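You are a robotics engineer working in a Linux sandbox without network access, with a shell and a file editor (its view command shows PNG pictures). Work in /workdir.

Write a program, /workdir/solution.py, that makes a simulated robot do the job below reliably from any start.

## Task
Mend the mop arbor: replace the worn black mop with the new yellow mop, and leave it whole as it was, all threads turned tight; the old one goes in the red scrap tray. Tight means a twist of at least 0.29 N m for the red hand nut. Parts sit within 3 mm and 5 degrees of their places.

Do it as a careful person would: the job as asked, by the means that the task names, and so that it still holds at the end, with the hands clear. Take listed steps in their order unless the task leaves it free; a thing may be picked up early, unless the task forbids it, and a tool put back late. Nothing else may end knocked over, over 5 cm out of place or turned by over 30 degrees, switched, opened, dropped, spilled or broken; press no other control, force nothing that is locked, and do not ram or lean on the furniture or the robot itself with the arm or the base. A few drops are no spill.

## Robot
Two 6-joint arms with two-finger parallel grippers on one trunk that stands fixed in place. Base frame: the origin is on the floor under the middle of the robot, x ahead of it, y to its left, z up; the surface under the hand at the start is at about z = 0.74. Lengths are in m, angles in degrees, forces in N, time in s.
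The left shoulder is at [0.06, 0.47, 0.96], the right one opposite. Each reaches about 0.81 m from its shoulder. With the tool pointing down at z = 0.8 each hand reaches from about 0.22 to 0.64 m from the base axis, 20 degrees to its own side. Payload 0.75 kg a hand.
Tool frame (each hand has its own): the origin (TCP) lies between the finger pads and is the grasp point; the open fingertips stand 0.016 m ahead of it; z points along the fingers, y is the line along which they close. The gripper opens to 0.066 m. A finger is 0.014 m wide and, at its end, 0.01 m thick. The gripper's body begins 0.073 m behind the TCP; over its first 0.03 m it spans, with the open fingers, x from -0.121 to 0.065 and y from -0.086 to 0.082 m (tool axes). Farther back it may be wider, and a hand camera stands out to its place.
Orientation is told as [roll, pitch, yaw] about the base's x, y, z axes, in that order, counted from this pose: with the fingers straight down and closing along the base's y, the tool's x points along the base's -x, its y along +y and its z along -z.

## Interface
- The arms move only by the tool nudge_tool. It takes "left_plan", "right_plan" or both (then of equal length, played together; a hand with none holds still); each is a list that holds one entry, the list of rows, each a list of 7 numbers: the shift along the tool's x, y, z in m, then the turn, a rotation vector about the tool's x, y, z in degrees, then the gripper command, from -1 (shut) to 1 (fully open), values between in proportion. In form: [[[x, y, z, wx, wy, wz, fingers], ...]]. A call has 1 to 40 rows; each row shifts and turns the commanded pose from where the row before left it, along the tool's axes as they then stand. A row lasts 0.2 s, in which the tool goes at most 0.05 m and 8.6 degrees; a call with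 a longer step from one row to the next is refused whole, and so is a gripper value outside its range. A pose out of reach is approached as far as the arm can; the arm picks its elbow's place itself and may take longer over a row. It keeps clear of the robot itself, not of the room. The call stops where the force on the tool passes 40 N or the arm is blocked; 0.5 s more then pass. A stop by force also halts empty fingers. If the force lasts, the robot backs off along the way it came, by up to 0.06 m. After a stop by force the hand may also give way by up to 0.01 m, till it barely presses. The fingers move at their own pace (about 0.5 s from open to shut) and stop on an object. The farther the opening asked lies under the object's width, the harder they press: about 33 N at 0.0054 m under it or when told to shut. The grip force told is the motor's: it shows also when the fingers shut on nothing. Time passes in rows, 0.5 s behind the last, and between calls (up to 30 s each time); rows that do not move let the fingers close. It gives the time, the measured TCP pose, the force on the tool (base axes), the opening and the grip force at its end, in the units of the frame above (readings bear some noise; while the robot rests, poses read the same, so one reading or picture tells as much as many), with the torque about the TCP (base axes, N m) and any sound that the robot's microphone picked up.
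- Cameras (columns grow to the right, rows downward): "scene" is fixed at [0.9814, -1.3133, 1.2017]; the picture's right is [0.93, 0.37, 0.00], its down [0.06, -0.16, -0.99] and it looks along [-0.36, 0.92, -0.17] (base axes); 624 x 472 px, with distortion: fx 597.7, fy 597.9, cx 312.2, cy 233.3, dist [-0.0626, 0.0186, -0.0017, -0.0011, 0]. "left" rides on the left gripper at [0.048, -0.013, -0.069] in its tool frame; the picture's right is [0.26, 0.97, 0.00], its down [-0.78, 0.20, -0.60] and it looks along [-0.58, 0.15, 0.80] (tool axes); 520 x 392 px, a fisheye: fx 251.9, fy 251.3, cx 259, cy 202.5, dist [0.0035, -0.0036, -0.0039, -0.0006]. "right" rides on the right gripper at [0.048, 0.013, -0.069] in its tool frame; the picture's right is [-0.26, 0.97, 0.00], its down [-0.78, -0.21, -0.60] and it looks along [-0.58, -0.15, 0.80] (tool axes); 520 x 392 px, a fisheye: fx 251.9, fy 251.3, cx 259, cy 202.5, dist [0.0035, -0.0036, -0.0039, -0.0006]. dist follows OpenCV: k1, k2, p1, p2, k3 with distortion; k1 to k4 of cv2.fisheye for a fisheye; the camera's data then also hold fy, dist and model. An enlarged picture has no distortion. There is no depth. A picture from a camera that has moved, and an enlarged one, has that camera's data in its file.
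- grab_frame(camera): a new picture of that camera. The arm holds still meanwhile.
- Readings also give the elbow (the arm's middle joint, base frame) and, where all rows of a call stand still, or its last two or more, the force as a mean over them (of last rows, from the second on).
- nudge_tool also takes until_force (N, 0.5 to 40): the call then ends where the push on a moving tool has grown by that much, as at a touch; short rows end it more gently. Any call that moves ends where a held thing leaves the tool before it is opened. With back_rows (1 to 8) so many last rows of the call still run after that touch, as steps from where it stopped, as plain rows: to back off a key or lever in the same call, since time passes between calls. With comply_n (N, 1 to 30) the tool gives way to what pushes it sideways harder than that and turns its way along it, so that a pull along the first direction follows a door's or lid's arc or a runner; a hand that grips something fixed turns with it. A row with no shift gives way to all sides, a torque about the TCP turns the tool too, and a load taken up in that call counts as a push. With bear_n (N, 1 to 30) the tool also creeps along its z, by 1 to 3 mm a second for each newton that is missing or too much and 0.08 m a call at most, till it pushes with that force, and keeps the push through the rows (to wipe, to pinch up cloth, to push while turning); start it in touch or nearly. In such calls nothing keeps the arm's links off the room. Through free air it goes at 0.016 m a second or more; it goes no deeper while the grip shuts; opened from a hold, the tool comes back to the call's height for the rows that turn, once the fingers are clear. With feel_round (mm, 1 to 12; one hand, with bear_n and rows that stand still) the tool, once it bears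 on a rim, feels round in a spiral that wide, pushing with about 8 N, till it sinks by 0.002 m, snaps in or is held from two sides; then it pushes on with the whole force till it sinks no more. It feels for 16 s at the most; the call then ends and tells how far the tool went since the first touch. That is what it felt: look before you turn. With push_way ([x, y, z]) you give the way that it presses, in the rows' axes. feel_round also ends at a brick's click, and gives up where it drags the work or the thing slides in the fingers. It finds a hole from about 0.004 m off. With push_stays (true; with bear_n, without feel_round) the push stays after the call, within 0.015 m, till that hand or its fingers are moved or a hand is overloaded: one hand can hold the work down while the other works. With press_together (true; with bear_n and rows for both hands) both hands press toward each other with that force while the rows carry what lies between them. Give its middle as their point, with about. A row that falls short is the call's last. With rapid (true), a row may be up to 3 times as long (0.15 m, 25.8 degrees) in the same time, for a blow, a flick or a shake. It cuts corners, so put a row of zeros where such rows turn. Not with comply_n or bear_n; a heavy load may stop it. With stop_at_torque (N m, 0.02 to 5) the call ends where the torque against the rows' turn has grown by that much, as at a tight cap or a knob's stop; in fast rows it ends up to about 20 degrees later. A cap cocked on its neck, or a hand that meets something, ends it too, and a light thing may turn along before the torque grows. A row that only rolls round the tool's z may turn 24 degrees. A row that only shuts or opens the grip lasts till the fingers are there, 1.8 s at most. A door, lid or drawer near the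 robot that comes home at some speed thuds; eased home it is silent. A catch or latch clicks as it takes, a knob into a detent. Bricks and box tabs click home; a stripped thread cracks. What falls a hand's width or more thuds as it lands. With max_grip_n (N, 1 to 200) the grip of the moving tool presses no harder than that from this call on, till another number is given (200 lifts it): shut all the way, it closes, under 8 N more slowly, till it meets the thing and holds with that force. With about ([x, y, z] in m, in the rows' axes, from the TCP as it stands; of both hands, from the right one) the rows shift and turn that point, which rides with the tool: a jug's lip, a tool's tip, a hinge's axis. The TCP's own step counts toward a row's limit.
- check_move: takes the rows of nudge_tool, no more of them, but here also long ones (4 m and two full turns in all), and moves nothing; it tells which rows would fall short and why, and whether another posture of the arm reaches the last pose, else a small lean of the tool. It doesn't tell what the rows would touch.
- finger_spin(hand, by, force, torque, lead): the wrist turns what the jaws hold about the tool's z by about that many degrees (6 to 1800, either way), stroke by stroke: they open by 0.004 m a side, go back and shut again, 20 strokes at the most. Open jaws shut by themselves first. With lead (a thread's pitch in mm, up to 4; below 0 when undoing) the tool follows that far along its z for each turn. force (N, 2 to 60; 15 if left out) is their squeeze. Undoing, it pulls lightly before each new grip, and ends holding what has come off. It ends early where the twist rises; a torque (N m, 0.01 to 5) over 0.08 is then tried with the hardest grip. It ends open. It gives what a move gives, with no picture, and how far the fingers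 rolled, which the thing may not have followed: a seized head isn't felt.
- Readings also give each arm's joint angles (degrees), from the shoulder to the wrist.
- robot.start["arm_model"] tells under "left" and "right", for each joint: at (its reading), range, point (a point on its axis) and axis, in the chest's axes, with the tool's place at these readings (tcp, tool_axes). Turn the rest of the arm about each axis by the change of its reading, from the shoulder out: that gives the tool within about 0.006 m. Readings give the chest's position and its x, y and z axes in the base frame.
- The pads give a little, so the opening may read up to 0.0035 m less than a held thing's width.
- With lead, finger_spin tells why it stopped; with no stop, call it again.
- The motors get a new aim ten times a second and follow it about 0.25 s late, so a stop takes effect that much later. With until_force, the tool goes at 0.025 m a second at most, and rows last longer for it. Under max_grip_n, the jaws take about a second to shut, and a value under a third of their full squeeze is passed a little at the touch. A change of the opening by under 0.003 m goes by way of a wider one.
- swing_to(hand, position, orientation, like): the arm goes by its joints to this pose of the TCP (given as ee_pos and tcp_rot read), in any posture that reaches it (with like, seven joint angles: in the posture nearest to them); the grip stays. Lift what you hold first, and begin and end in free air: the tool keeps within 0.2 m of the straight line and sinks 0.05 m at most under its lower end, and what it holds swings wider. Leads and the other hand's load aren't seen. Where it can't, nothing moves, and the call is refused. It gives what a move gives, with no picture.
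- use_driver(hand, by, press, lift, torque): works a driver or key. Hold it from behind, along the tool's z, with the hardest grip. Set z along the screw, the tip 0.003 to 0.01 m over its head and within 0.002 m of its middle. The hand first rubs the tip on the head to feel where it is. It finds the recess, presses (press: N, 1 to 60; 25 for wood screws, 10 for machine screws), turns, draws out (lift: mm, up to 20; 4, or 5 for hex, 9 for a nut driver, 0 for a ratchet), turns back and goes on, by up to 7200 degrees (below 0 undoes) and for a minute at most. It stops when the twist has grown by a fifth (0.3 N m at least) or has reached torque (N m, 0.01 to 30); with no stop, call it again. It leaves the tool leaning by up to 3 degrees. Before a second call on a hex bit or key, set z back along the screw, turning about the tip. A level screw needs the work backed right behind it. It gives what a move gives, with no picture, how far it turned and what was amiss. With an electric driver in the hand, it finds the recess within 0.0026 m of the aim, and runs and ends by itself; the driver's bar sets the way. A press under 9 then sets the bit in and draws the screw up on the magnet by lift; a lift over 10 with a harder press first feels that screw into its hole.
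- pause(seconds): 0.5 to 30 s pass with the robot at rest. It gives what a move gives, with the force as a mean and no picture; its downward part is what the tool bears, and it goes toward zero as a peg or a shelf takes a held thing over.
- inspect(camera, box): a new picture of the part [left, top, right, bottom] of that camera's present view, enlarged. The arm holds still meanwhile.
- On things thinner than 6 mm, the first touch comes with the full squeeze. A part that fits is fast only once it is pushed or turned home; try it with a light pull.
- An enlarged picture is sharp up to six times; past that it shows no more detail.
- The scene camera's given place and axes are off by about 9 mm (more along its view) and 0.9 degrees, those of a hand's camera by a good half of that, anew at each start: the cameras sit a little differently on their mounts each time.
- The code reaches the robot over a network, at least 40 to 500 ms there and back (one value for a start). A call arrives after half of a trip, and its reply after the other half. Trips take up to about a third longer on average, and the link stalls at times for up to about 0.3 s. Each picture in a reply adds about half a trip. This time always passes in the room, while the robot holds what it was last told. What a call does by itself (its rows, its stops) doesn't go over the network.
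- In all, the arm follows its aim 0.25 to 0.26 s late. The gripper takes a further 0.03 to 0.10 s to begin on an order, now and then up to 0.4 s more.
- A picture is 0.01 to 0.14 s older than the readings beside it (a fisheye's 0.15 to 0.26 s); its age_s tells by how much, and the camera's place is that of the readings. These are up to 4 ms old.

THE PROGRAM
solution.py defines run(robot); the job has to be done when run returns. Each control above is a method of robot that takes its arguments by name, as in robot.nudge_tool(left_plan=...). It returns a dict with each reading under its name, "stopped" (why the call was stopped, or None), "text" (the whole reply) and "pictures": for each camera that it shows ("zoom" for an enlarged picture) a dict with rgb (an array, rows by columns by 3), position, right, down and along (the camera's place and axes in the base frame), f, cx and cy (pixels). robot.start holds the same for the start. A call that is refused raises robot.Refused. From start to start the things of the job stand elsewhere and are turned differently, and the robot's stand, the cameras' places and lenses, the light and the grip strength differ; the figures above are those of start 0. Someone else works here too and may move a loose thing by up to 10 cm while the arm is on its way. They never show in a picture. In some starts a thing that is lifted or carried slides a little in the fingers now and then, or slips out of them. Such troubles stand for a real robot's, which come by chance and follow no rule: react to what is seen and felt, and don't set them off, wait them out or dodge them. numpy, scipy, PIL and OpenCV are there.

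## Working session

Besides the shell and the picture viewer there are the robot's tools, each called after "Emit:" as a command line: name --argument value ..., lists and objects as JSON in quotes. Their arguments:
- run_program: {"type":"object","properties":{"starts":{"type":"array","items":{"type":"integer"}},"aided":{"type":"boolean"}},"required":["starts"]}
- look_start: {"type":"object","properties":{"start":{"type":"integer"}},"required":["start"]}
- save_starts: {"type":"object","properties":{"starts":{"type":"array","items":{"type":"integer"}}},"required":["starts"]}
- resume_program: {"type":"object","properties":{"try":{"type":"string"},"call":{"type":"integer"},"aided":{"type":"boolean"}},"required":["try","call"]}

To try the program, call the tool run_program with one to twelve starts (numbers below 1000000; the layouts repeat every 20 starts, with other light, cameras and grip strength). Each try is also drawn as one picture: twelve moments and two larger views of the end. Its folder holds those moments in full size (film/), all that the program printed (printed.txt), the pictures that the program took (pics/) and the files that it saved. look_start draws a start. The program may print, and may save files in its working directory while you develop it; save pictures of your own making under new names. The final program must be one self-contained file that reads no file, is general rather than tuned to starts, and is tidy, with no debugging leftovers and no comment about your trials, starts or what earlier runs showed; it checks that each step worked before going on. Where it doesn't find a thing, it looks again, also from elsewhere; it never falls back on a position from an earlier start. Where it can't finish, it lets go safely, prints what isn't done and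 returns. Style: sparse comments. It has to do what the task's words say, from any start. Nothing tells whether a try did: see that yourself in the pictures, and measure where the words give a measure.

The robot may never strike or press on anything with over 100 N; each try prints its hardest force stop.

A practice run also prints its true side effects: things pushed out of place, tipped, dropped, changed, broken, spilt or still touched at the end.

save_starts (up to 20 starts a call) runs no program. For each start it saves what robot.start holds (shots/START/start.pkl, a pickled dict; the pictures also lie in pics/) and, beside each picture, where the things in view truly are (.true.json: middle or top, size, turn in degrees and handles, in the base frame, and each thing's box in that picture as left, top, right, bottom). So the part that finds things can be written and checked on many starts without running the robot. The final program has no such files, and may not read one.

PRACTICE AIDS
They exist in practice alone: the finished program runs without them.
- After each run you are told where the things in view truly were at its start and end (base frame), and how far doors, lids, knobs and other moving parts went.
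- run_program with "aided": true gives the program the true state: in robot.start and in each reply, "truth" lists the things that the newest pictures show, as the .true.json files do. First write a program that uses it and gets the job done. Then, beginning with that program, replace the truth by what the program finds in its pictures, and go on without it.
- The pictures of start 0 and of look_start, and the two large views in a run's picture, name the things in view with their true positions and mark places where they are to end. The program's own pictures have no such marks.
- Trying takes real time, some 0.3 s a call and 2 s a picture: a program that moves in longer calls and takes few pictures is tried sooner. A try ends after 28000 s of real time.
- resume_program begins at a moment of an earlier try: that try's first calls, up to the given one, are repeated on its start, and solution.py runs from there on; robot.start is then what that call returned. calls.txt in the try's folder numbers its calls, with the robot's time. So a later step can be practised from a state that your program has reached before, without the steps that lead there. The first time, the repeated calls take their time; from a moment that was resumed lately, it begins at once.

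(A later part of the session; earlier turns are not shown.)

```bash
cd /workdir; cat dev/p2_view.py; cat dev/p3_cal.py
```

```text
class View:
    """A picture of the hand camera, with the arm's joint angles when it was taken."""

    def __init__(self, picture, arm):
        self.rgb, self.joints, self.gap = picture["rgb"], arm.joints.copy(), arm.gap
        self.focal = np.array([picture["f"], picture["fy"]])
        self.middle = np.array([picture["cx"], picture["cy"]])
        self.fisheye = picture["dist"]
        axes = np.stack([picture["right"], picture["down"], picture["along"]], 1)
        self.mount_pos = arm.read_rot.T @ (picture["position"] - arm.read_pos)
        self.mount_rot = arm.read_rot.T @ Rotation.from_matrix(axes).as_matrix()
        self.white = None
        self.prepare()

    def prepare(self):
        self.smooth = cv2.GaussianBlur(self.rgb.astype(np.float32), (0, 0), 0.7)
        light = np.log(self.smooth + 20)
        dx, dy = cv2.Sobel(light, -1, 1, 0), cv2.Sobel(light, -1, 0, 1)
        strength = (dx * dx + dy * dy).sum(2) + 0.3
        self.edges = np.dstack([(dx * dx - dy * dy).sum(2) / strength, 2 * (dx * dy).sum(2) / strength])

    def place(self, arm, offsets, mount):
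        self.tool_pos, self.tool_rot, _ = arm.forward(self.joints + offsets)
        self.pos = self.tool_pos + self.tool_rot @ (self.mount_pos + mount[:3])
        self.rot = self.tool_rot @ turn(mount[3:]) @ self.mount_rot

    def mask(self, margin=3, hidden=()):
        """Marks the pixels that show neither a finger, the lens's border nor the hull of the hidden points."""
        clear = np.zeros(self.rgb.shape[:2], np.float32)
        clear[2:-2, 2:-2] = 1
        rows, columns = np.indices(clear.shape)
        clear[np.hypot(columns - self.middle[0], rows - self.middle[1]) > 0.485 * clear.shape[1]] = 0
        fingers = [((FINGER + [0, self.gap / 2, 0]) * [1, side, 1]) @ self.tool_rot.T + self.tool_pos for side in (1, -1)]
        for corners in fingers + list(hidden):
            edges = corners[:, None, None] + (corners[None, :, None] - corners[:, None, None]) * np.linspace(0, 1, 6)[:, None]
            cv2.fillConvexPoly(clear, cv2.convexHull(self.project(edges.reshape(-1, 3)).astype(np.int32)), 0)
        self.clear = cv2.erode(clear, np.ones((2 * margin + 1, 2 * margin + 1)))

    def bend(self, theta):
        square = theta * theta
        k1, k2, k3, k4 = self.fisheye
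        return theta * (1 + square * (k1 + square * (k2 + square * (k3 + square * k4))))

    def project(self, points):
        local = (points - self.pos) @ self.rot
        aside = np.hypot(local[..., 0], local[..., 1]) + 1e-9
        theta = np.minimum(np.arctan2(aside, local[..., 2]), 1.5)
        return local[..., :2] * (self.bend(theta) / aside)[..., None] * self.focal + self.middle

    def sight(self, pixels):
        """Directions in the camera's own axes."""
        flat = (pixels - self.middle) / self.focal
        theta = bent = np.minimum(norm(flat), 1.3)
        for _ in range(5):
            theta = theta + bent - self.bend(theta)
        return np.concatenate([unit(flat) * np.sin(theta)[..., None], np.cos(theta)[..., None]], -1)

    def sample(self, pixels, image=None):
        pixels = pixels.astype(np.float32)
        return (cv2.remap(self.smooth if image is None else image, pixels, None, cv2.INTER_LINEAR),
                cv2.remap(self.clear, pixels, None, cv2.INTER_LINEAR) > 0.99)

    def from_above(self, grid, z):
        """The picture laid out on a level plane, and which of its cells are seen."""
        return self.sample(self.project(np.dstack([grid, np.full(grid.shape[:2], z)])))


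def make_grid(low, high, cell):
    return np.stack(np.meshgrid(np.arange(low[0], high[0], cell), np.arange(low[1], high[1], cell), indexing="ij"), -1)


def table_colour(view):
    rgb, seen = view.from_above(make_grid(*WORK_AREA, 0.006), TABLE)
    rgb = rgb[seen]
    rgb = rgb[(rgb.min(1) > 0.7 * rgb.max(1)) & (rgb.min(1) > 60)]
    return np.median(rgb, 0) if len(rgb) > 50 else np.full(3, 160.0)


def colour_share(rgb, colour):
    """How well each pixel has that colour, from 0 to 1. The table's colour is (1, 1, 1)."""
    r, g, b = np.moveaxis(rgb + 0.02, -1, 0)
    top, low = np.maximum(np.maximum(r, g), b), np.minimum(np.minimum(r, g), b)

    def over(value, limit, width):
        return np.clip((value - limit) / width + 0.5, 0, 1)

    if colour == "red":
        return over(1 - g / r, 0.25, 0.2) * over(b / g, 0.68, 0.2) * over(r, 0.3, 0.1)
    if colour == "yellow":
        return over(1 - b / g, 0.35, 0.2) * over(g / r, 0.7, 0.08) * over(r, 0.5, 0.2)
    if colour == "brass":
        return over(1 - b / g, 0.2, 0.2) * over(g / r, 0.55, 0.1) * over(r / g, 0.97, 0.05)
    if colour == "brown":
        return over(1 - b / g, 0.3, 0.2) * over(r / g, 1.4, 0.15) * over(r, 0.25, 0.1)
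    if colour == "blue":
        return over(1 - r / b, 0.35, 0.2) * over(b, 0.3, 0.1)
    if colour == "black":
        return over(-top, -0.4, 0.15) * over(low / top, 0.5, 0.2)
    grey = over(low / top, 0.7, 0.15)
    return grey * over(low, 0.6, 0.2) if colour == "white" else grey


def ring_kernel(inner, outer, cell):
    reach = int(outer / cell) + 2
    offsets = np.stack(np.mgrid[-reach:reach + 1, -reach:reach + 1], -1) * cell
    r = norm(offsets)
    kernel = np.clip(np.minimum(r - inner, outer - r) / cell + 0.5, 0, 1)
    return (kernel / kernel.sum()).astype(np.float32), np.arctan2(offsets[..., 1], offsets[..., 0]).astype(np.float32)


def spread(image, kernel):
    return cv2.filter2D(image.astype(np.float32), -1, kernel, borderType=cv2.BORDER_CONSTANT)


def colour_map(view, part, grid, foot):
    """How much each cell looks like the middle of a ring of the part's colour."""
    cell = grid[1, 0, 0] - grid[0, 0, 0]
    inner, outer, level = part.band
    rgb, seen = view.from_above(grid, foot + level)
    share = colour_share(rgb / view.white, part.colour) * seen

    def mean(low, high, least):
        kernel = ring_kernel(low, high, cell)[0]
        return spread(share, kernel) / np.maximum(spread(seen, kernel), least)

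    score = mean(inner, outer, 0.6)
    if part.colour not in ("white", "steel"):
        score -= 2 * mean(part.radius * 1.25, part.radius * 1.25 + 0.012, 0.2) + mean(-1, inner * 0.5, 0.2)
    return score


def rim_map(view, part, grid, foot):
    """How much each cell looks like the middle of the part's rims."""
    cell = grid[1, 0, 0] - grid[0, 0, 0]
    score = 0
    for radius, level, _ in part.rims:
        rgb, seen = view.from_above(grid, foot + level)
        seen = cv2.erode(seen.astype(np.float32), np.ones((3, 3)))
        rgb = np.log(rgb + 20)
        dx, dy = cv2.Sobel(rgb, -1, 0, 1), cv2.Sobel(rgb, -1, 1, 0)
        strength = (dx * dx + dy * dy).sum(2) + 0.25
        kernel, way = ring_kernel(radius - cell, radius + cell, cell)
        along = spread(seen * (dx * dx - dy * dy).sum(2) / strength, kernel * np.cos(2 * way))
        across = spread(seen * 2 * (dx * dy).sum(2) / strength, kernel * np.sin(2 * way))
        score = score + (along + across) / np.maximum(spread(seen, kernel), 0.5)
    return score / len(part.rims)


def ring(up, count):
    """Directions all round one axis, or round each of several."""
    turns = np.linspace(0, 2 * np.pi, count, endpoint=False)[:, None]
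    first = unit(np.cross([0.01, 1.0, 0.0], up))
    return np.cos(turns) * first[..., None, :] + np.sin(turns) * np.cross(up, first)[..., None, :]


def rim_pixels(view, foot, up, rim, count):
    """The outline of a rim in the picture: its pixels, their normals and their heights on the part."""
    radius, top, bottom = rim
    out, foot, up = ring(up, count), foot[..., None, :], up[..., None, :]
    level = np.where((out * (view.pos - foot)).sum(-1) > radius, bottom, top)
    points = foot + radius * out + level[..., None] * up
    pixels = view.project(points)
    tangent = unit(view.project(points + 1e-4 * np.roll(out, -count // 4, -2)) - pixels)
    return pixels, tangent[..., ::-1] * [1, -1], level


def rim_support(view, part, feet, ups, blur):
    """For each of many poses, how well the picture's edges run along the part's rims."""
    edges, score = cv2.GaussianBlur(view.edges, (0, 0), blur), 0
    for rim in part.rims:
        pixels, normals, _ = rim_pixels(view, feet, ups, rim, 28)
        found, seen = view.sample(pixels, edges)
        x, y = normals[..., 0], normals[..., 1]
        score = score + (seen * (found[..., 0] * (x * x - y * y) + found[..., 1] * 2 * x * y)).sum(1) / (seen.sum(1) + 6)
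    return score / len(part.rims)


def rim_edges(view, part, foot, up, reach):
    """The edges near the part's rims: sight lines, each with its rim's radius and height. Also how many were sought."""
    found, total = [], 0
    width = np.clip(reach * view.focal[0] / norm(foot - view.pos), 2.0, 14.0)
    steps = np.arange(-width - 1, width + 1.01, 0.5)
    for rim in part.rims:
        pixels, normals, level = rim_pixels(view, foot, up, rim, 72)
        profile, seen = view.sample(pixels[:, None] + steps[:, None] * normals[:, None])
        slope = norm(profile[:, 2:] - profile[:, :-2])
        peak = slope[:, 1:-1].argmax(1) + 1
        before, top, after = (slope[np.arange(len(peak)), peak + i] for i in (-1, 0, 1))
        shift = steps[peak + 1] + 0.25 * (before - after) / np.minimum(before - 2 * top + after, -1e-3)
        good = seen.all(1) & (top > 2.5) & (top >= before) & (top >= after)
        total += seen.all(1).sum()
        sight = view.sight(pixels + shift[:, None] * normals)
        found.append(np.c_[sight, np.full(len(level), rim[0]), level][good])
    return np.vstack(found), total


def rim_misses(view, edges, foot, up):
    """How far each sight line passes from its rim, in pixels."""
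    lines = edges[:, :3] @ view.rot.T
    fall = lines @ up
    far = ((foot - view.pos) @ up + edges[:, 4]) / fall
    out = view.pos + far[:, None] * lines - foot - edges[:, 4:5] * up
    slant = np.hypot(1, (unit(out) * lines).sum(1) / fall)
    return (norm(out) - edges[:, 3]) / (far * slant) * view.focal[0]


def tint(view, part, shares, feet, ups):
    """For each of many poses, how much of the part's top has its colour."""
    inner, outer, level = part.band
    radii = np.tile(np.linspace(inner, outer, 5)[1:-1], 12)[:, None]
    found, seen = view.sample(view.project(feet[:, None] + radii * ring(ups, 36) + level * ups[:, None]), shares)
    return (found * seen).sum(1) / np.maximum(seen.sum(1), 6)


@dataclass
class Pose:
    """Where a part is. Share and tint say how much of its rims and its colour a picture showed there."""
    foot: np.ndarray
    up: np.ndarray
    share: float = 0.0
    tint: float = 1.0

    @property
    def good(self):
        return self.share > 0.42 and self.tint > 0.4

    @property
    def tilt(self):
        return angle(self.up, Z)


def fit_part(view, part, foot, up=Z, reach=0.003, rise=0.002, tilt=1e-4):
    """Fits the part's rims to the picture; rise and tilt say how far its height and axis may be off."""
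    basis = np.vstack([ring(up, 4)[:2], up])

    def pose(x):
        axis = unit(up + tilt * x[3:] @ basis[:2])
        return foot + part.height * (up - axis) + (x[:3] * [0.01, 0.01, rise]) @ basis, axis

    x = np.zeros(5)
    for width in sorted({reach, max(reach / 2, 0.0008), 0.0008, 0.0005}, reverse=True):
        edges, total = rim_edges(view, part, *pose(x), width)
        if len(edges) < 12:
            return Pose(foot, up)
        x = least_squares(lambda v: np.r_[rim_misses(view, edges, *pose(v)), np.repeat(v, 8) * 0.25], x,
                          loss="cauchy", f_scale=0.5 if width < reach else 1.5, max_nfev=25).x
    limit = max(0.8, 0.0004 * view.focal[0] / norm(foot - view.pos))
    count = (abs(rim_misses(view, edges, *pose(x))) < limit).sum()
    return Pose(*pose(x), count / max(total, 30 * len(part.rims)))


def locate(view, part, guess, aside, rise, tilt, count=1200):
    """Searches round a guessed pose. The limits are in metres and degrees."""
    random = np.random.default_rng(0)
    basis = np.vstack([ring(guess.up, 4)[:2], guess.up])
    top = guess.foot + part.height * guess.up
    sight = unit(top - view.pos)
    # Height is sought along the line of sight, where it changes the picture least.
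    ways = np.vstack([basis[:2], sight / min(sight @ guess.up, -0.3)])
    limits = np.array([aside, aside, rise, np.radians(tilt), np.radians(tilt)])

    def poses(x):
        ups = unit(guess.up + x[..., 3:] @ basis[:2])
        return top + x[..., :3] @ ways - part.height * ups, ups

    shares = colour_share(view.smooth / view.white, part.colour).astype(np.float32)
    pixel = norm(top - view.pos) / view.focal[0]
    x = random.uniform(-1, 1, (2 * count, 5)) * limits
    x[:count // 2] *= 0.35
    for blur, scatter in ((2.2, 0.22), (1.5, 0.12), (1.0, 0.06), (0.7, 0.03), (0.5, 0)):
        score = rim_support(view, part, *poses(x), blur) + 0.3 * tint(view, part, shares, *poses(x))
        score -= 0.01 * ((x / limits) ** 2).sum(1)
        best = x[np.argsort(-score)[:24]]
        jitter = scatter * limits
        jitter[:2] = np.minimum(jitter[:2], blur * pixel)
        x = np.repeat(best, count // 48, 0) + random.normal(size=(count // 48 * 24, 5)) * jitter
    pose = fit_part(view, part, *poses(best[0]), 0.001, rise / 2, np.radians(tilt) / 2)
    pose.tint = tint(view, part, shares, pose.foot[None], pose.up[None])[0]
    return pose


def candidates(view, part, level):
    """The places on a level that look most like the part."""
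    grid = make_grid(*WORK_AREA, 0.002)
    score, found = rim_map(view, part, grid, level) + colour_map(view, part, grid, level), []
    for _ in range(4):
        place = grid[np.unravel_index(score.argmax(), score.shape)]
        found.append(Pose(at(place, level), Z))
        score[norm(grid - place) < 0.03] = -9
    return found


def spot(view, part, foot, least=0.65):
    """The rough place of a coloured part, or None."""
    grid = make_grid(*WORK_AREA, 0.002)
    score = colour_map(view, part, grid, foot)
    if score.max() < least:
        return None
    near = norm(grid - grid[np.unravel_index(score.argmax(), score.shape)]) < 0.02
    return grid[near & (score > score.max() - 0.04)].mean(0)


def calibrate(arm, views):
    """Finds the joint offsets, the camera's mount, the table's height and the arbor's and new mop's places."""
    spreads = np.r_[np.radians([0.01, 2, 2, 2, 2, 2]), np.full(3, 0.005), np.radians([0.5, 0.5, 0.5]), 0.005]

    def apply(x):
        values = x[:13] * spreads
        for view in views:
            view.place(arm, values[:6], values[6:12])
        table = TABLE + values[12]
        arbor, new = x[13:15] / 100, x[15:17] / 100
        return {NUT: at(arbor, table + SEAT[NUT]), TOP_MOP: at(arbor, table + SEAT[WHITE]), YELLOW: at(new, table)}

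    apply(np.zeros(17))
    sights, places = [], {NUT: [], YELLOW: []}
    for view in views:
        view.mask(10)
        for part, foot in ((NUT, TABLE + SEAT[NUT]), (YELLOW, TABLE)):
            place = spot(view, part, foot)
            if place is not None:
                places[part].append(place)
                sights.append((view, part, view.sight(view.project(at(place, foot + part.band[2])))))
    if len(places[NUT]) < 4 or len(places[YELLOW]) < 2:
        raise Trouble("the arbor and the new mop were not seen well enough")

    def rough(x):
        feet = apply(x)
        misses = [(unit(feet[part] + part.band[2] * Z - view.pos) - view.rot @ sight) * 100 for view, part, sight in sights]
        return np.r_[np.concatenate(misses), x[:13] * 0.5]

    x = np.r_[np.zeros(13), np.median(places[NUT], 0) * 100, np.median(places[YELLOW], 0) * 100]
    for scale in (3.0, 0.7):
        x = least_squares(rough, x, loss="cauchy", f_scale=scale, max_nfev=30).x

    def fine(x):
        feet = apply(x)
        misses = [rim_misses(view, edges, feet[part], Z) for view, part, edges in rims]
        return np.r_[np.concatenate(misses), np.repeat(x[:13], 16) * 0.25]

    rims = []
    for part, foot in apply(x).items():
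        for view in views:
            view.mask()
            fit = fit_part(view, part, foot, reach=0.005, rise=0.004, tilt=0.01)
            if fit.good and norm(fit.foot - foot) < 0.012:
                rims.append((view, part, rim_edges(view, part, fit.foot, fit.up, 0.0005)[0]))
    if len(rims) < 10:
        raise Trouble("the arbor and the new mop were not seen well enough")
    for scale in (2.0, 0.5):
        x = least_squares(fine, x, loss="cauchy", f_scale=scale, max_nfev=20).x
    if np.median(abs(fine(x))) > 0.8:
        raise Trouble("the pictures do not agree with each other")
    values, feet = x[:13] * spreads, apply(x)
    note("calibrated", len(sights), len(rims), np.median(abs(fine(x))), np.degrees(values[:6]), values[6:9] * 1000, np.degrees(values[9:12]), feet[NUT], feet[YELLOW])
    return values[:6], values[6:12], feet[YELLOW][2], feet[NUT][:2], feet[YELLOW][:2]
```

```bash
cd /workdir; cat dev/p4_map.py
```

```text
def bare_table(views, grid, table):
    """Which cells look like bare table, and which were seen at all."""
    bare, looks = np.zeros((2,) + grid.shape[:2])
    for view in views:
        rgb, seen = view.from_above(grid, table)
        rgb = np.log((rgb + 5) / (table_colour(view) + 5))
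        light = cv2.medianBlur(rgb.mean(2).astype(np.float32), 3)
        step = cv2.morphologyEx(light, cv2.MORPH_GRADIENT, np.ones((3, 3)))
        odd = (np.ptp(rgb, axis=2) > 0.15) | (light < -0.8) | (step > 0.2)
        inside = cv2.erode(seen.astype(np.uint8), np.ones((5, 5))) > 0
        weight = inside * ((view.pos[2] - table) / norm(np.dstack([grid, np.full(seen.shape, table)]) - view.pos)) ** 4
        bare += weight * (cv2.dilate((odd & inside).astype(np.uint8), np.ones((3, 3))) == 0)
        looks += weight
    free = bare >= 0.6 * looks
    _, labels, stats, _ = cv2.connectedComponentsWithStats((~free).astype(np.uint8))
    return free | (stats[:, cv2.CC_STAT_AREA] < 40)[labels], looks > 0.1


def find_tray(views, table):
    """The middle of the red tray and the turn of its sides, or None."""
    cell = 0.002
    grid = make_grid(WORK_AREA[0], np.add(WORK_AREA[1], 0.08), cell)
    red, looks = np.zeros(grid.shape[:2]), np.zeros(grid.shape[:2])
    for view in views:
        rgb, seen = view.from_above(grid, table + TRAY_HEIGHT)
        red += seen * colour_share(rgb / view.white, "red")
        looks += seen
    offsets = np.stack(np.mgrid[-75:76, -75:76], -1) * cell
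    balance, best = (2 * red - looks) / np.maximum(looks, 1), (0.0, None, None)
    for yaw in np.radians(np.arange(0, 90, 3)):
        beyond = abs(offsets @ turn(yaw * Z)[:2, :2]).max(2) - TRAY_WIDTH / 2
        inner, outer = (beyond < 0) & (beyond > -0.015), (beyond >= 0) & (beyond < 0.01)
        score = spread(balance, (inner / inner.sum() - outer / outer.sum()).astype(np.float32)) / 2
        if score.max() > best[0]:
            best = score.max(), grid[np.unravel_index(score.argmax(), score.shape)], yaw
    note("tray", best)
    return best[1:] if best[0] > 0.45 else None


def clearance(points, pos, rot):
    """The least distance of the points from the open hand; below zero where one is inside it."""
    local = (points - pos) @ rot
    beyond = np.maximum(HAND[:, :1] - local, local - HAND[:, 1:])
    return (norm(np.maximum(beyond, 0)) + np.minimum(beyond.max(-1), 0)).min(initial=1.0)


class Bench:
    """Where things were last seen, and where the table is free."""

    def __init__(self, views, table, axis, new):
        self.table, self.axis = table, axis
        self.top = at(axis, table + SHAFT_TOP)
        self.places = {part: Pose(self.seat(part), Z) for part in STACK}
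        self.places[YELLOW] = Pose(at(new, table), Z)
        self.tray = find_tray(views, table)
        self.grid = make_grid(*WORK_AREA, CELL)
        free, seen = bare_table(views, self.grid, table)
        # Blank paper looks like table, so only areas that come near the arbor count.
        core = cv2.morphologyEx((free & seen).astype(np.uint8), cv2.MORPH_OPEN, np.ones((7, 7)))
        labels = cv2.connectedComponents(core)[1]
        near = norm(self.grid - axis) < 0.25
        self.free = np.isin(labels, np.flatnonzero(np.bincount(labels[near & (core > 0)]) > 300))
        known = near | (norm(self.grid - new) < 0.1) | (self.beyond_tray(self.grid) < 0.04)
        self.standing = self.grid[::3, ::3][(~self.free & seen & ~known)[::3, ::3]]

    def seat(self, part):
        return at(self.axis, self.table + SEAT[part])

    def off_axis(self, pose):
        return norm(pose.foot[:2] - self.axis)

    def on_shaft(self, pose):
        return self.off_axis(pose) < 0.007 and pose.foot[2] < self.top[2]

    def beyond_tray(self, places):
        if self.tray is None:
            return np.full(places.shape[:-1], np.inf)
        middle, yaw = self.tray
        return abs((places - middle) @ turn(yaw * Z)[:2, :2]).max(-1) - TRAY_WIDTH / 2

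    def note_taken(self, view, place):
        free, _ = bare_table([view], self.grid, self.table)
        self.free &= free | (norm(self.grid - place) > 0.12)

    def obstacles(self, without):
        """Points on everything that the hand could meet."""
        points = [at(self.axis, z) + 0.01 * ring(Z, 8) for z in np.linspace(self.table, self.top[2], 12)]
        for part, pose in self.places.items():
            if part is not without:
                rims = part.rims + ((part.radius, part.band[2], 0.0),)
                points += [pose.foot + top * pose.up + radius * ring(pose.up, 36) for radius, top, _ in rims]
        outline = self.grid[abs(self.beyond_tray(self.grid) + 0.003) < 0.0015][::2]
        stand = np.c_[np.full(60, STAND_EDGE[0]), np.linspace(WORK_AREA[0][1], WORK_AREA[1][1], 60)]
        for places, z in ((outline, self.table + TRAY_HEIGHT), (stand, STAND_EDGE[1]), (self.standing, self.table + 0.11)):
            points.append(np.c_[places, np.full(len(places), z)])
        return np.vstack(points)

    def spots(self, parts, arm):
        """Shares out free places, the widest parts first, with as much room between them as there is."""
        free = cv2.distanceTransform(np.pad(self.free, 1).astype(np.uint8), cv2.DIST_L2, 5)[1:-1, 1:-1] * CELL
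        places, free = self.grid[::3, ::3].reshape(-1, 2), free[::3, ::3].ravel()
        away, reach = norm(places - self.axis), norm(places - arm.shoulder[:2])
        free = np.min([free, away - 0.13, self.beyond_tray(places)] + [
            norm(places - pose.foot[:2]) - part.radius for part, pose in self.places.items() if part not in parts], 0)
        free[(reach < 0.24) | (reach > 0.54) | (places[:, 0] < STAND_EDGE[0] + 0.09)] = 0
        obstacles = self.obstacles(None)

        @lru_cache(None)
        def open_to_hand(index):
            place = places[index]
            near = obstacles[norm(obstacles[:, :2] - place) < 0.2]
            return any(clearance(near, at(place, self.table + TIP), hand_axes(arm.yaw_at(place) + roll)) > 0.014 for roll in ROLLS)

        for margin in (0.025, 0.018, 0.012, 0.006):
            room, spots = free, {}
            for part in sorted(parts, key=lambda p: -p.radius):
                fitting = np.flatnonzero(room > max(part.radius, 0.045) + margin)
                index = next(filter(open_to_hand, fitting[np.argsort(away[fitting])]), None)
                if index is not None:
                    spots[part] = places[index]
                    room = np.minimum(room, norm(places - places[index]) - part.radius)
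            if len(spots) == len(parts):
                break
        return spots
```

```bash
cd /workdir; cat dev/p5_job.py
```

```text
def grip_place(part, pose, rot):
    """Where the TCP stands when the fingertips are just over the part's shoulder."""
    depth = max((PAD - corner) @ rot.T @ pose.up for corner in FINGER[:2])
    return pose.foot + (part.grip_level + depth) * pose.up - rot @ PAD


class Job:
    def __init__(self, robot):
        self.robot = robot
        self.arm = Arm(robot, "left")
        self.mount = np.zeros(6)
        self.white = None
        self.bench = None
        self.high = TABLE + SHAFT_TOP + 0.06
        self.part = self.held = None

    # Looking

    def look(self):
        self.arm.rest()
        reply = self.robot.grab_frame(camera="left")
        view = View(reply["pictures"]["left"], self.arm)
        view.place(self.arm, self.arm.offsets, self.mount)
        view.mask()
        view.white = table_colour(view) if self.white is None else self.white
        note_view(view, reply)
        return view

    def look_from(self, place, z, roll=0.0, lean=0.0):
        """Looks from over a place, or from as near to it as the arm gets."""
        arm = self.arm
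        way = np.asarray(place)[:2] - arm.shoulder[:2]
        rot = hand_axes(arm.yaw_at(place) + roll, lean)
        for reach in np.arange(max(norm(way), 0.25), 0.2, -0.02):
            pos = at(arm.shoulder[:2] + reach * unit(way), z)
            if arm.reaches(pos, rot):
                self.travel(pos, rot)
                return self.look()
        raise Trouble("a place to look from is out of reach")

    def lookouts(self):
        for place in ((0.38, 0.32), (0.40, 0.12), (0.36, 0.55), (0.52, 0.25), (0.28, 0.2)):
            yield self.look_from(place, 1.05, 0, -15)

    def see(self, view, part, guess, aside, rise, tilt):
        bench, hidden = self.bench, []
        if bench.on_shaft(guess) and part is not NUT and guess.foot[2] + part.height < bench.top[2] - 0.003:
            hidden = [np.vstack([at(bench.axis, z) + 0.0105 * ring(Z, 8) for z in (guess.foot[2] + part.height, bench.top[2])])]
        view.mask(3, hidden)
        pose = locate(view, part, guess, aside, rise, tilt)
        if part is NUT and bench.on_shaft(pose) and self.held is None:
            # The nut's ring is too small to tell its distance, but its line of sight crosses the shaft.
            sight = pose.foot + part.height * Z - view.pos
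            sight = sight / sight[2]
            pose.foot = pose.foot + sight * ((bench.axis - pose.foot[:2]) @ sight[:2]) / (sight[:2] @ sight[:2] + 0.02)
        note_pose(part, pose, guess)
        return pose

    def survey(self, attempt):
        """Looks round, calibrates the arm and its camera on the arbor and the new mop, and maps the table."""
        views, seen = [], {}
        for view in self.lookouts():
            views.append(view)
            for part, foot in ((NUT, TABLE + SEAT[NUT]), (YELLOW, TABLE)):
                place = spot(view, part, foot)
                if place is not None:
                    seen[part] = place
            if len(views) >= 3 and len(seen) == 2:
                break
        else:
            raise Trouble("the arbor and the new mop were not both found")
        arbor, new, swing = seen[NUT], seen[YELLOW], 12 * attempt
        views += [self.look_from(new, 1.0, swing, -10), self.look_from((arbor + new) / 2, 1.03, 50 + swing)]
        for z, roll, lean in ((1.02, 110, 0), (0.98, 55, 0), (0.98, -70, 0), (0.98, 0, 15), (0.98, 0, -18), (0.965, 0, 0)):
            views.append(self.look_from(arbor, z, roll + swing, lean))
        self.arm.offsets, self.mount, table, axis, new = calibrate(self.arm, views)
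        self.arm.read(self.arm.reply)
        self.white = np.median([view.white for view in views[:5]], 0)
        self.bench = Bench(views, table, axis, new)
        self.high = table + SHAFT_TOP + 0.06
        note_keep(offsets=self.arm.offsets, mount=self.mount, table=table, axis=axis, new=new, start={k: v for k, v in self.robot.start.items() if k != 'pictures'})
        note_frame(self.bench)

    def examine(self, part, guess, aside=0.01, rise=0.006, tilt=6):
        """Looks at the guessed pose from just over it. Gives the part's pose, or None."""
        rot = self.grip_axes(part, guess)
        if rot is None:
            view = self.look_from(guess.foot, self.high)
        else:
            self.travel(grip_place(part, guess, rot) + 0.05 * Z, rot)
            view = self.look()
        pose = self.see(view, part, guess, aside, rise, tilt)
        if pose.share < 0.6 or not pose.good:
            wider = self.see(view, part, guess, 0.02, 0.015, 25)
            pose = wider if wider.good and wider.share > pose.share + 0.1 else pose
        return pose if pose.good else None

    def search(self, view, part):
        """The poses at which a picture seems to show the part, the likeliest first."""
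        bench = self.bench
        others = [(other, pose) for other, pose in bench.places.items() if other is not part]
        cloth = max(pose.foot[2] + other.band[2] for other, pose in others if other.radius > 0.05 and bench.on_shaft(pose))
        view.mask()
        guesses = [guess for guess in candidates(view, part, bench.table) if norm(guess.foot[:2] - self.arm.shoulder[:2]) < 0.7]
        guesses += [guess for guess in candidates(view, part, cloth) if bench.off_axis(guess) < 0.09]
        guesses += [Pose(at(bench.axis, z), Z) for z in np.arange(bench.seat(part)[2], bench.top[2] + 0.01, 0.02)]
        poses = [self.see(view, part, guess, 0.012, 0.015, 25) for guess in guesses]
        poses = [pose for pose in poses if pose.good and all(norm(pose.foot - other.foot) > 0.007 or not (
            part.colour == "steel" and kind.radius > 0.05) for kind, other in others)]
        return sorted(poses, key=lambda pose: -pose.share)

    def find(self, part):
        """Brings the open hand over the part and gives its pose."""
        last = self.bench.places[part]
        pose = self.examine(part, last) if last.good or last.share == 0 else None
        near = (self.look_from(last.foot, 1.0, roll, -15) for roll in (0, 100, -100))
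        for view in chain(near, self.lookouts()) if pose is None else ():
            for guess in self.search(view, part)[:2]:
                pose = pose or self.examine(part, guess)
            if pose is not None:
                break
        if pose is None:
            raise Trouble(f"the {part.name} was not found")
        self.bench.places[part] = pose
        return pose

    def find_tray(self):
        bench = self.bench
        near = [] if bench.tray is None else [bench.tray[0]]
        for view in chain((self.look_from(place, 1.0) for place in near), self.lookouts()):
            tray = find_tray([view], bench.table)
            if tray is not None:
                bench.tray = tray
                return
        raise Trouble("the scrap tray was not found")

    # Moving

    def travel(self, pos, rot):
        """Goes to a pose, by way of a safe height unless it is nearly there."""
        arm = self.arm
        roll = arm.roll_at(pos, rot)
        if norm((pos - arm.pos)[:2]) > 0.02 or norm(turn_of(rot @ arm.rot.T)) > 0.2:
            if arm.pos[2] < self.high - 0.008:
                arm.move(at(arm.pos, self.high), None, 0.02)
            if abs(roll - arm.wrist) > 140:
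                arm.roll(arm.wrist - roll)
            arm.move(at(pos, max(pos[2], self.high)), rot, 0.03)
        if norm(pos - arm.pos) > 0.01 or norm(turn_of(rot @ arm.rot.T)) > 0.04:
            arm.move(pos, rot, 0.02)

    def grip_axes(self, part, pose):
        """The way of holding the hand that keeps it clearest of everything else, or None."""
        arm, bench = self.arm, self.bench
        natural = arm.yaw_at(pose.foot)
        if bench.on_shaft(pose):
            return hand_axes(natural, BLACK_LEAN if part is BLACK else 0)
        obstacles = bench.obstacles(part)
        obstacles = obstacles[obstacles[:, 2] > pose.foot[2] + 0.002]
        wanted, options = BLACK_LEAN if part is BLACK else 0, []
        for roll in range(-150, 151, 15):
            for lean in (0, 10, -10, 20, -20, 28, -28, 36):
                rot = hand_axes(natural + roll, lean)
                pos, up = grip_place(part, pose, rot), rot.T @ pose.up
                along, across = np.degrees(np.arctan2(-up[0], -up[2])), np.degrees(np.arcsin(up[1]))
                cost = abs(roll) / 100 + abs(along - wanted) / 15 + max(0, abs(across) - 3) / 3 + 50 * (abs(along) > 33)
                room = clearance(obstacles, pos, rot)
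                options.append((cost + 400 * max(0, 0.012 - room), room, pos, rot))
        for _, room, pos, rot in sorted(options, key=lambda option: option[0]):
            if room > -0.004 and arm.reaches(pos, rot) and arm.reaches(at(pos, self.high), rot):
                note('  grip axes', round(arm.roll_at(pos, rot)), round(angle(rot[:, 2], -Z)), room)
                return rot
        return None

    def held_pose(self):
        return Pose(self.arm.pos + self.arm.rot @ self.held.foot, self.arm.rot @ self.held.up)

    def hold(self, part, pose):
        """Notes how the part lies in the fingers, which centre it between them."""
        arm = self.arm
        self.part = part
        self.held = Pose(arm.rot.T @ (pose.foot - arm.pos) * [1, 0, 1], unit(arm.rot.T @ pose.up * [1, 0, 1]))

    def gripping(self, part):
        return -0.005 < self.arm.gap - part.grip_width < 0.003

    def check_held(self):
        """Measures anew how the part lies in the fingers, and gives its pose."""
        arm, part = self.arm, self.part
        view = self.look()
        if not self.gripping(part):
            raise Trouble(f"the {part.name} has slipped")
        pose = self.see(view, part, self.held_pose(), 0.006, 0.005, 8)
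        if pose.share < 0.6 or not pose.good:
            wider = self.see(view, part, self.held_pose(), 0.012, 0.01, 35)
            pose = wider if wider.good and wider.share > pose.share + 0.1 else pose
        if not pose.good:
            raise Trouble(f"the {part.name} is not seen in the fingers")
        self.held = Pose(arm.rot.T @ (pose.foot - arm.pos), unit(arm.rot.T @ pose.up * [1, 0, 1]))
        note('  held', self.held.foot * 1000, self.held_lean())
        return pose

    def held_lean(self):
        return np.degrees(np.arctan2(-self.held.up[0], -self.held.up[2]))

    def level_axes(self, place, roll=0.0, more=0.0):
        """The hand's axes over a place at which the held part is level, or leans by so much more."""
        return hand_axes(self.arm.yaw_at(place) + roll, np.clip(self.held_lean(), -30, 40) + more)

    def tool_place(self, foot, rot):
        return foot - rot @ self.held.foot

    def release(self):
        arm = self.arm
        if self.held is not None:
            self.bench.places[self.part] = self.held_pose()
        self.part = self.held = None
        arm.grip(FULL_GAP)
        if arm.gap < FULL_GAP - 0.004:
            arm.rest(4)

    def close_on(self, part, pose):
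        arm = self.arm
        arm.grip(0, max_grip_n=60)
        if not self.gripping(part):
            arm.rest(4)
        note_arm(arm, 'gripped')
        if not self.gripping(part):
            raise Trouble(f"the fingers did not close on the {part.name}")
        self.hold(part, pose)

    def reach_for(self, part, pose, rot):
        """Lowers the open fingers round the part, and makes sure by sight that it is between them."""
        arm = self.arm
        self.travel(grip_place(part, pose, rot) + 0.05 * Z, rot)
        for _ in range(3):
            arm.glide(grip_place(part, pose, rot), rot)
            pose = self.see(self.look(), part, pose, 0.007, 0.004, 5)
            if not pose.good:
                raise Trouble(f"the {part.name} is not where it was")
            miss = grip_place(part, pose, arm.rot) - arm.pos
            note_arm(arm, 'down ' + str((miss * 1000).round(1)))
            along, across = abs(miss @ np.c_[np.cross(rot[:, 1], Z), rot[:, 1]])
            if along < 0.0025 and across < 0.0035 and miss[2] > -0.0018:
                return pose
            arm.move(arm.pos + 0.012 * Z, rot, 0.006)
        raise Trouble(f"the fingers did not get round the {part.name}")

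    def slide(self, height):
        """Moves the held part along the shaft till its foot is at that height. Where it sticks, it is eased and twisted."""
        arm, bench = self.arm, self.bench
        way = np.sign(height - self.held_pose().foot[2])
        rot, stride, stuck = hand_axes(arm.yaw_at(bench.axis) + arm.wrist, self.held_lean()), 0.006, 0
        while (height - self.held_pose().foot[2]) * way > 0.0015:
            foot = self.held_pose().foot
            step = way * min(stride, abs(height - foot[2]) + 0.001)
            aim = at((foot[:2] + 2 * bench.axis) / 3, foot[2] + step)
            arm.move(self.tool_place(aim, rot), rot, 0.004, free_below=13)
            gone = (self.held_pose().foot[2] - foot[2]) * way
            note_arm(arm, 'slide %.1f of %.1f %s' % (gone * 1000, step * 1000, ((self.held_pose().foot[:2] - bench.axis) * 1000).round(1)))
            if not self.gripping(self.part):
                raise Trouble(f"the {self.part.name} has slipped")
            if way < 0 and self.held_pose().foot[2] < height + 0.003:
                return
            if gone > abs(step) / 3:
                stride = 0.012
                continue
            stuck, stride = stuck + 1, 0.008
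            if stuck > 5:
                raise Trouble(f"the {self.part.name} sticks on the shaft")
            if stuck > 1:
                arm.press(arm.pos - way * 0.002 * Z, rot)
                self.check_held()
                rot = hand_axes(arm.yaw_at(bench.axis) + arm.wrist + 10 * (-1) ** stuck, self.held_lean())

    def take(self, part, pose):
        """Grips the part and lifts it clear."""
        arm, bench = self.arm, self.bench
        if part is NUT and bench.on_shaft(pose):
            self.unscrew(pose)
        else:
            rot = self.grip_axes(part, pose)
            if rot is None:
                raise Trouble(f"the hand cannot get at the {part.name}")
            pose = self.reach_for(part, pose, rot)
            self.close_on(part, pose)
        if bench.on_shaft(pose):
            self.slide(bench.top[2] + 0.004)
            arm.move(arm.pos + 0.022 * Z, None, 0.012)
            return
        overhang = BROWN.radius + part.radius + 0.012 - bench.off_axis(pose)
        if overhang > 0 and pose.foot[2] < bench.seat(BROWN)[2]:
            arm.move(arm.pos + 0.006 * Z, rot, 0.004)
            arm.move(arm.pos + at(overhang * unit(pose.foot[:2] - bench.axis), 0), rot, 0.006)
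        arm.move(arm.pos + 0.025 * Z, rot, 0.008)
        self.check_held()

    def set_down(self, foot):
        """Lowers the held part till it bears on the level under it, and lets go."""
        arm = self.arm
        obstacles, options = self.bench.obstacles(self.part), []
        for more, roll in product((0, 5, 10, 15), ROLLS):
            rot = self.level_axes(foot, roll, more)
            pos = self.tool_place(foot, rot)
            if arm.reaches(at(pos, self.high), rot) and arm.reaches(pos, rot):
                cramped = max(0, 0.016 - clearance(obstacles, pos, rot))
                options.append((abs(roll) / 100 + more + 400 * cramped, roll, more))
        if not options:
            raise Trouble(f"the place for the {self.part.name} is out of reach")
        _, roll, more = min(options)
        note('  set down', min(options))
        rot = self.level_axes(foot, roll, more)
        pos = self.tool_place(foot, rot)
        self.travel(pos + 0.05 * Z, rot)
        with suppress(Trouble):
            self.check_held()
        if not self.gripping(self.part):
            raise Trouble(f"the {self.part.name} has slipped")
        rot = self.level_axes(foot, roll, more)
        sunk = self.part.radius * np.sin(np.radians(angle(rot @ self.held.up, Z)))
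        pos = self.tool_place(foot + sunk * Z, rot)
        arm.glide(pos + 0.005 * Z, rot)
        arm.press(pos - 0.001 * Z, rot)
        note_arm(arm, 'placed ' + str(((arm.pos - pos) * 1000).round(1)))
        self.release()

    def put_on_shaft(self):
        """Threads the held part onto the shaft and lowers it as far as the hand can follow."""
        arm, bench, part = self.arm, self.bench, self.part
        if not -25 < self.held_lean() < 38:
            raise Trouble(f"the {part.name} hangs askew in the fingers")
        rot = self.level_axes(bench.axis)
        self.travel(self.tool_place(bench.top + 0.028 * Z, rot), rot)
        self.check_held()
        for shift in (0 * X, 0 * X, X, -X, Y, -Y):
            rot, aim = self.level_axes(bench.axis), bench.top + 0.0015 * shift
            arm.glide(self.tool_place(aim + 0.007 * Z, rot), rot)
            arm.settle(self.tool_place(aim + 0.005 * Z, rot), rot, self.held.foot, 0.001, 0.003, 4)
            note_arm(arm, 'over shaft ' + str(((self.held_pose().foot - bench.top) * 1000).round(1)))
            arm.press(self.tool_place(aim - 0.007 * Z, rot), rot)
            pose = self.check_held()
            note_arm(arm, 'entered ' + str(((pose.foot - bench.top) * 1000).round(1)) + ' %.1f' % pose.tilt)
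            if pose.foot[2] < bench.top[2] - 0.003 and bench.off_axis(pose) < 0.003 and pose.tilt < 7:
                break
            arm.move(arm.pos + 0.024 * Z, rot, 0.006)
            self.check_held()
        else:
            raise Trouble(f"the {part.name} does not go onto the shaft")
        self.slide(self.lowest())
        self.release()
        bench.places[part] = Pose(bench.seat(part) + THREAD_LENGTH * (part is NUT) * Z, Z)

    def lowest(self):
        """How far down the shaft the held part can be taken before it seats or the palm meets the shaft."""
        lean = np.radians(abs(self.held_lean()))
        depth = (self.held.foot[2] + PALM - 0.006) / np.cos(lean) - 0.01 * np.tan(lean)
        return max(self.bench.seat(self.part)[2] + THREAD_LENGTH * (self.part is NUT), self.bench.top[2] - depth)

    def let_go(self):
        """After a mishap: puts down whatever is still held, and raises the open hand."""
        arm = self.arm
        if self.held is not None and self.gripping(self.part):
            with suppress(Trouble):
                if self.bench.on_shaft(self.held_pose()):
                    self.slide(self.lowest())
                else:
                    self.set_down(self.spot_for(self.part))
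        for _ in range(3):
            with suppress(Trouble):
                self.release()
                arm.move(at(arm.pos, max(arm.pos[2] + 0.005, self.high)), None, 0.012)
                return

    # The nut's thread

    def grip_nut(self, height, roll):
        """Rolls the open hand back and grips the nut on the shaft."""
        arm = self.arm
        self.release()
        pose, rot = Pose(at(self.bench.axis, height), Z), hand_axes(arm.yaw_at(self.bench.axis) + roll)
        arm.roll(arm.wrist - roll)
        arm.settle(grip_place(NUT, pose, rot), rot, within=0.0013, tries=4)
        self.close_on(NUT, pose)

    def unscrew(self, pose):
        arm, seat = self.arm, self.bench.seat(NUT)[2]
        height = max(self.reach_for(NUT, pose, self.grip_axes(NUT, pose)).foot[2], seat)
        for _ in range(10):
            self.grip_nut(height, -150)
            if height < seat + THREAD_LENGTH - 0.001 or _ > 0:
                note_break(arm, _)
                arm.roll(arm.wrist - 150, PITCH)
                height = min(height + PITCH * 300 / 360, seat + THREAD_LENGTH)
            if height > seat + THREAD_LENGTH - 0.0015:
                self.hold(NUT, Pose(at(self.bench.axis, height), Z))
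                before = arm.pos
                arm.press(before + 0.007 * Z)
                note_arm(arm, 'pulled %.1f' % ((arm.pos[2] - before[2]) * 1000))
                if arm.pos[2] - before[2] > 0.0025:
                    return
        raise Trouble("the nut does not come off")

    def screw_down(self, pose):
        """Turns the nut down, then tightens it by the wrist's twist less its friction."""
        arm, seat = self.arm, self.bench.seat(NUT)[2]
        height = max(self.reach_for(NUT, pose, self.grip_axes(NUT, pose)).foot[2], seat)
        self.grip_nut(height, 150)
        frictions = []
        for stroke in range(10):
            self.grip_nut(height, 150) if stroke else arm.press(arm.pos - 0.0015 * Z)
            try:
                arm.roll(300, PITCH, 12 if height > seat + 0.003 else 6, stop_at_torque=0.25)
            except Stopped:
                break
            note_arm(arm, 'turned %.2f' % arm.twist)
            frictions.append(arm.twist)
            height = max(height - PITCH * 300 / 360, seat)
        else:
            raise Trouble("the nut does not take the thread")
        note_arm(arm, 'stop %.2f' % arm.twist)
        pose = self.check_held()
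        if pose.foot[2] > seat + 0.003:
            arm.roll(arm.wrist - 150, PITCH)
            raise Trouble("the nut binds before it is down")
        friction = np.clip(np.median(frictions), 0.05, 0.25) if frictions else 0.17
        for _ in range(30):
            if arm.twist - friction > TIGHTENING:
                note_arm(arm, 'tight %.2f %.2f' % (arm.twist, friction))
                return
            if arm.wrist < -160:
                self.grip_nut(seat, 0)
            arm.roll(2)
            note_arm(arm, 'more %.2f' % arm.twist)
        raise Trouble("the nut does not get tight")

    # The job

    def retry(self, action, times=6):
        for attempt in range(times):
            try:
                if action(attempt) is not False:
                    return
            except Trouble as trouble:
                note('TROUBLE', trouble, self.arm.reply['time'], self.arm.pos)
                self.let_go()
                if attempt == times - 1:
                    raise
        raise Trouble("a part does not stay where it is put")

    def spot_for(self, part):
        bench = self.bench
        waiting = [other for other in PARKED if bench.on_shaft(bench.places[other]) and bench.on_shaft(bench.places[BLACK])]
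        place = bench.spots(waiting + [part] * (part not in waiting), self.arm).get(part)
        if place is None:
            place = bench.spots([part], self.arm).get(part)
        if place is None:
            raise Trouble(f"there is no room for the {part.name}")
        return at(place, bench.table)

    def choose_spot(self, part):
        place = self.spot_for(part)
        for _ in range(3):
            self.bench.note_taken(self.look_from(place, 0.99, 0, -15), place[:2])
            before, place = place, self.spot_for(part)
            if norm(place - before) < 0.04:
                break
        note('spot', part.name, place)
        return place

    def bring(self, part, done, deliver, prepare=None):
        """Fetches and delivers the part till it is seen where it belongs."""
        def step(attempt):
            note('==', part.name, attempt, self.arm.reply['time'])
            aim = prepare() if prepare and attempt == 0 else None
            pose = self.find(part)
            if done(pose):
                return True
            if prepare and attempt > 0:
                aim = prepare()
            self.take(part, pose)
            deliver(aim)
            return False
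        self.retry(step, 8)

    def park(self, part):
        bench = self.bench

        def parked(pose):
            return abs(pose.foot[2] - bench.table) < 0.005 and pose.tilt < 8 and bench.off_axis(pose) > 0.16

        self.bring(part, parked, self.set_down, lambda: self.choose_spot(part))

    def scrap(self):
        bench = self.bench

        def tray_middle():
            self.find_tray()
            return at(bench.tray[0], bench.table + TRAY_FLOOR)

        def scrapped(pose):
            if pose.foot[2] > bench.table + 0.012 or pose.tilt > 8:
                return False
            self.find_tray()
            return bench.beyond_tray(pose.foot[:2]) < 0.01 - BLACK.radius

        self.bring(BLACK, scrapped, self.set_down, tray_middle)

    def seated(self, part, pose):
        over = pose.foot[2] - self.bench.seat(part)[2] - THREAD_LENGTH * (part is NUT)
        return self.bench.off_axis(pose) < 0.004 and over < 0.0035 and pose.tilt < 7

    def fit(self, part):
        self.bring(part, lambda pose: self.seated(part, pose), lambda _: self.put_on_shaft())
        if part is not NUT:
            self.bench.places[part] = Pose(self.bench.seat(part), Z)

    def fasten(self, attempt):
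        if attempt > 0:
            self.fit(NUT)
        self.screw_down(self.bench.places[NUT])
        self.release()
        self.bench.places[NUT] = Pose(self.bench.seat(NUT), Z)
        pose = self.find(NUT)
        if norm(pose.foot - self.bench.seat(NUT)) > 0.003:
            raise Trouble("the nut is not down on the collar")

    def steps(self):
        yield "look the bench over", lambda: self.retry(self.survey, 3)
        for part in PARKED:
            yield f"take off the {part.name}", lambda part=part: self.park(part)
        yield "put the black mop in the scrap tray", self.scrap
        for part in (YELLOW,) + PARKED[::-1]:
            yield f"put on the {part.name}", lambda part=part: self.fit(part)
        yield "tighten the nut", lambda: self.retry(self.fasten, 4)


def run(robot):
    other = Arm(robot, "right")
    with suppress(Trouble):
        other.move(at(other.shoulder[:2] + [0.27, 0.17], 1.08), hand_axes(30), 0.035)
    job = Job(robot)
    note_job(job)
    steps = list(job.steps())
    for index, (_, step) in enumerate(steps):
        try:
            step()
        except Trouble as trouble:
            job.let_go()
            print(f"Stopped: {trouble}. Not done: {'; '.join(name for name, _ in steps[index:])}.")
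            return
    job.let_go()
    print("The yellow mop is on, the nut is tight and the black mop is in the scrap tray.")
```

```bash
cd /workdir; sed -i 's/note_taken/mark_taken/g' dev/p4_map.py dev/p5_job.py && sh dev/mk.sh; cat dev/summ.py; cat dev/brief.py; cat dev/sees.py; cat dev/tb.py
```

```text
import sys,glob,re,os
for d in sorted(glob.glob(f'/workdir/runs/{sys.argv[1]}_*'),key=lambda s:int(s.split('start')[1])):
    if not os.path.exists(d+'/out.txt'): continue
    L=open(d+'/out.txt').read().split('\n'); print(os.path.basename(d),open(d+'/printed.txt').read().strip()[:70] if os.path.exists(d+'/printed.txt') else '')
    part=''
    for i,l in enumerate(L):
        if l.startswith('=='): part=l[3:]
        if l.startswith('TROUBLE'):
            l=re.sub(r'stopped in row \d+ \(left hand\): ','',l); l=re.sub(r'(; the commanded.*one|\(the readings.*?\))','',l); print('   ',i+1,part.rsplit(' ',1)[0],'|',l[8:])
        if l.startswith('tight'): print('   ',l[:16])
import sys,re
for l in open(sys.argv[1]):
    l=l.rstrip()
    if len(sys.argv)>2 and re.search(sys.argv[2],l): continue
    l=re.sub(r" \['stops so.*",'',l); l=re.sub(r'  +',' ',l); l=re.sub(r'(?<![0-9])0\.','.',l).replace('[ ','[').replace(' ]',']')
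    l=re.sub(r' pos \[\S+ \S+ (\S+)\]',r' Z\1',l).replace('share ','s').replace('tint ','c').replace('true tilt','tt')
    print(l[:150])
from tb import *
run=sys.argv[1]; arm,V,S,K=load_sees(run); ims=[]
for n in map(int,sys.argv[2:]):
    for i,k in S:
        if i==n: ims.append(draw(V[i],PARTS[k['part']],Pose(*k['pose']))); cv2.putText(ims[-1],str(n),(3,34),0,0.5,(255,0,255),1); break
sheet(ims,min(5,len(ims)))
import pickle,types,sys
src=''.join(open(f'/workdir/dev/{n}.py').read() for n in ['p0_head','p1_arm','p2_view','p3_cal','p4_map'])
exec(src)
np.set_printoptions(precision=4, suppress=True, linewidth=170)
def fake(st): return types.SimpleNamespace(start=st)
def old(s):
    st,log=pickle.load(open(f'/workdir/runs/005_start{s}/log.pkl','rb')); arm=Arm(fake(st),'left'); V=[]
    for o in log[5:]:
        arm.read(o); v=View(o['pictures']['left'],arm); v.place(arm,np.zeros(6),np.zeros(6)); v.mask(10); V.append(v)
    T={t['name']:np.array(t['centre']) for t in st['truth'] if 'centre' in t}
    return arm,V,T
def white_of(v):
    rgb,seen=v.from_above(make_grid([0.25,0.1],[0.55,0.5],0.005),TABLE); return np.median(rgb[seen],0)
note=print
def VW(d):
    v=View.__new__(View); v.__dict__.update(d); return v
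def loadall(p):
    out=[]
    with open(p,'rb') as f:
        while True:
            try: out.append(pickle.load(f))
            except EOFError: return out
def load_run(run):
    """views (placed with the final calibration), keeps"""
    D=loadall(f'/workdir/runs/{run}/views.pkl'); K=[d['keep'] for d in D if 'keep' in d and 'start' in d['keep']][0]
    arm=Arm(fake(K['start']),'left'); arm.offsets=K['offsets']; V=[]
    for d in D:
        if 'keep' in d:
            if 'what' in d['keep']: V[-1].keep=d['keep']
        else:
            v=VW(d); v.keep={}; v.prepare(); v.place(arm,K['offsets'],K['mount']); v.mask(); V.append(v)
    w=np.median([table_colour(v) for v in V[:5]],0)
    for v in V: v.white=w
    return arm,V,K
def sheet(ims,cols,out='/tmp/m.png'):
    ims=list(ims)
    while len(ims)%cols: ims.append(np.zeros_like(ims[0]))
    cv2.imwrite(out,np.vstack([np.hstack(ims[i:i+cols]) for i in range(0,len(ims),cols)])[...,::-1])

PARTS={p.name:p for p in (BLACK,BLUE,WHITE,YELLOW,FLANGE,COLLAR,NUT)}
def truth_map(V,K):
    T={t['name']:np.array(t['centre']) for v in V[:9] for t in v.truth}
    a,y=T['red hand nut'][:2],T['new yellow mop'][:2]; d0=y-a; d1=K['new']-K['axis']
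    R=turn(Z*(np.arctan2(d1[1],d1[0])-np.arctan2(d0[1],d0[0])))
    return lambda p: R@(np.array(p)-at(a,0.74))+at(K['axis'],K['table'])
def truth_of(v,part):
    t=[t for t in v.truth if all(w in t['name'] for w in part.name.split())]
    return t[0] if t else None
def draw(v,part,p,size=320,col=(0,255,0)):
    c=v.project(p.foot+part.height/2*p.up); h=int(min(200,1.35*part.radius*v.focal[0]/norm(p.foot-v.pos)))
    im=cv2.resize(cv2.getRectSubPix(v.rgb,(2*h,2*h),tuple(map(float,c))),(size,size),interpolation=cv2.INTER_CUBIC)
    for rim in part.rims:
        for q in rim_pixels(v,p.foot,p.up,rim,36)[0]:
            q=(q-c)*size/(2*h)+size/2-0.5; cv2.circle(im,(int(round(q[0])),int(round(q[1]))),1,col,-1)
    cv2.putText(im,'%.2f'%p.share,(3,14),0,0.5,(255,0,255),1); return im

def load_sees(run):
    """views placed with the final calibration; sees: (view index, keep)"""
    D=loadall(f'/workdir/runs/{run}/views.pkl'); K=[d['keep'] for d in D if 'keep' in d and 'start' in d['keep']][-1]
    arm=Arm(fake(K['start']),'left'); arm.offsets=K['offsets']; V=[]; S=[]
    for d in D:
        if 'keep' in d:
            if d['keep'].get('what')=='see': S.append((d['n'],d['keep']))
        else: V.append(d)
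    class L(dict):
        def __missing__(self,i):
            v=VW(V[i]); v.prepare(); v.place(arm,K['offsets'],K['mount']); v.mask(); self[i]=v; return v
    l=L(); l.count=len(V); return arm,l,S,K
```

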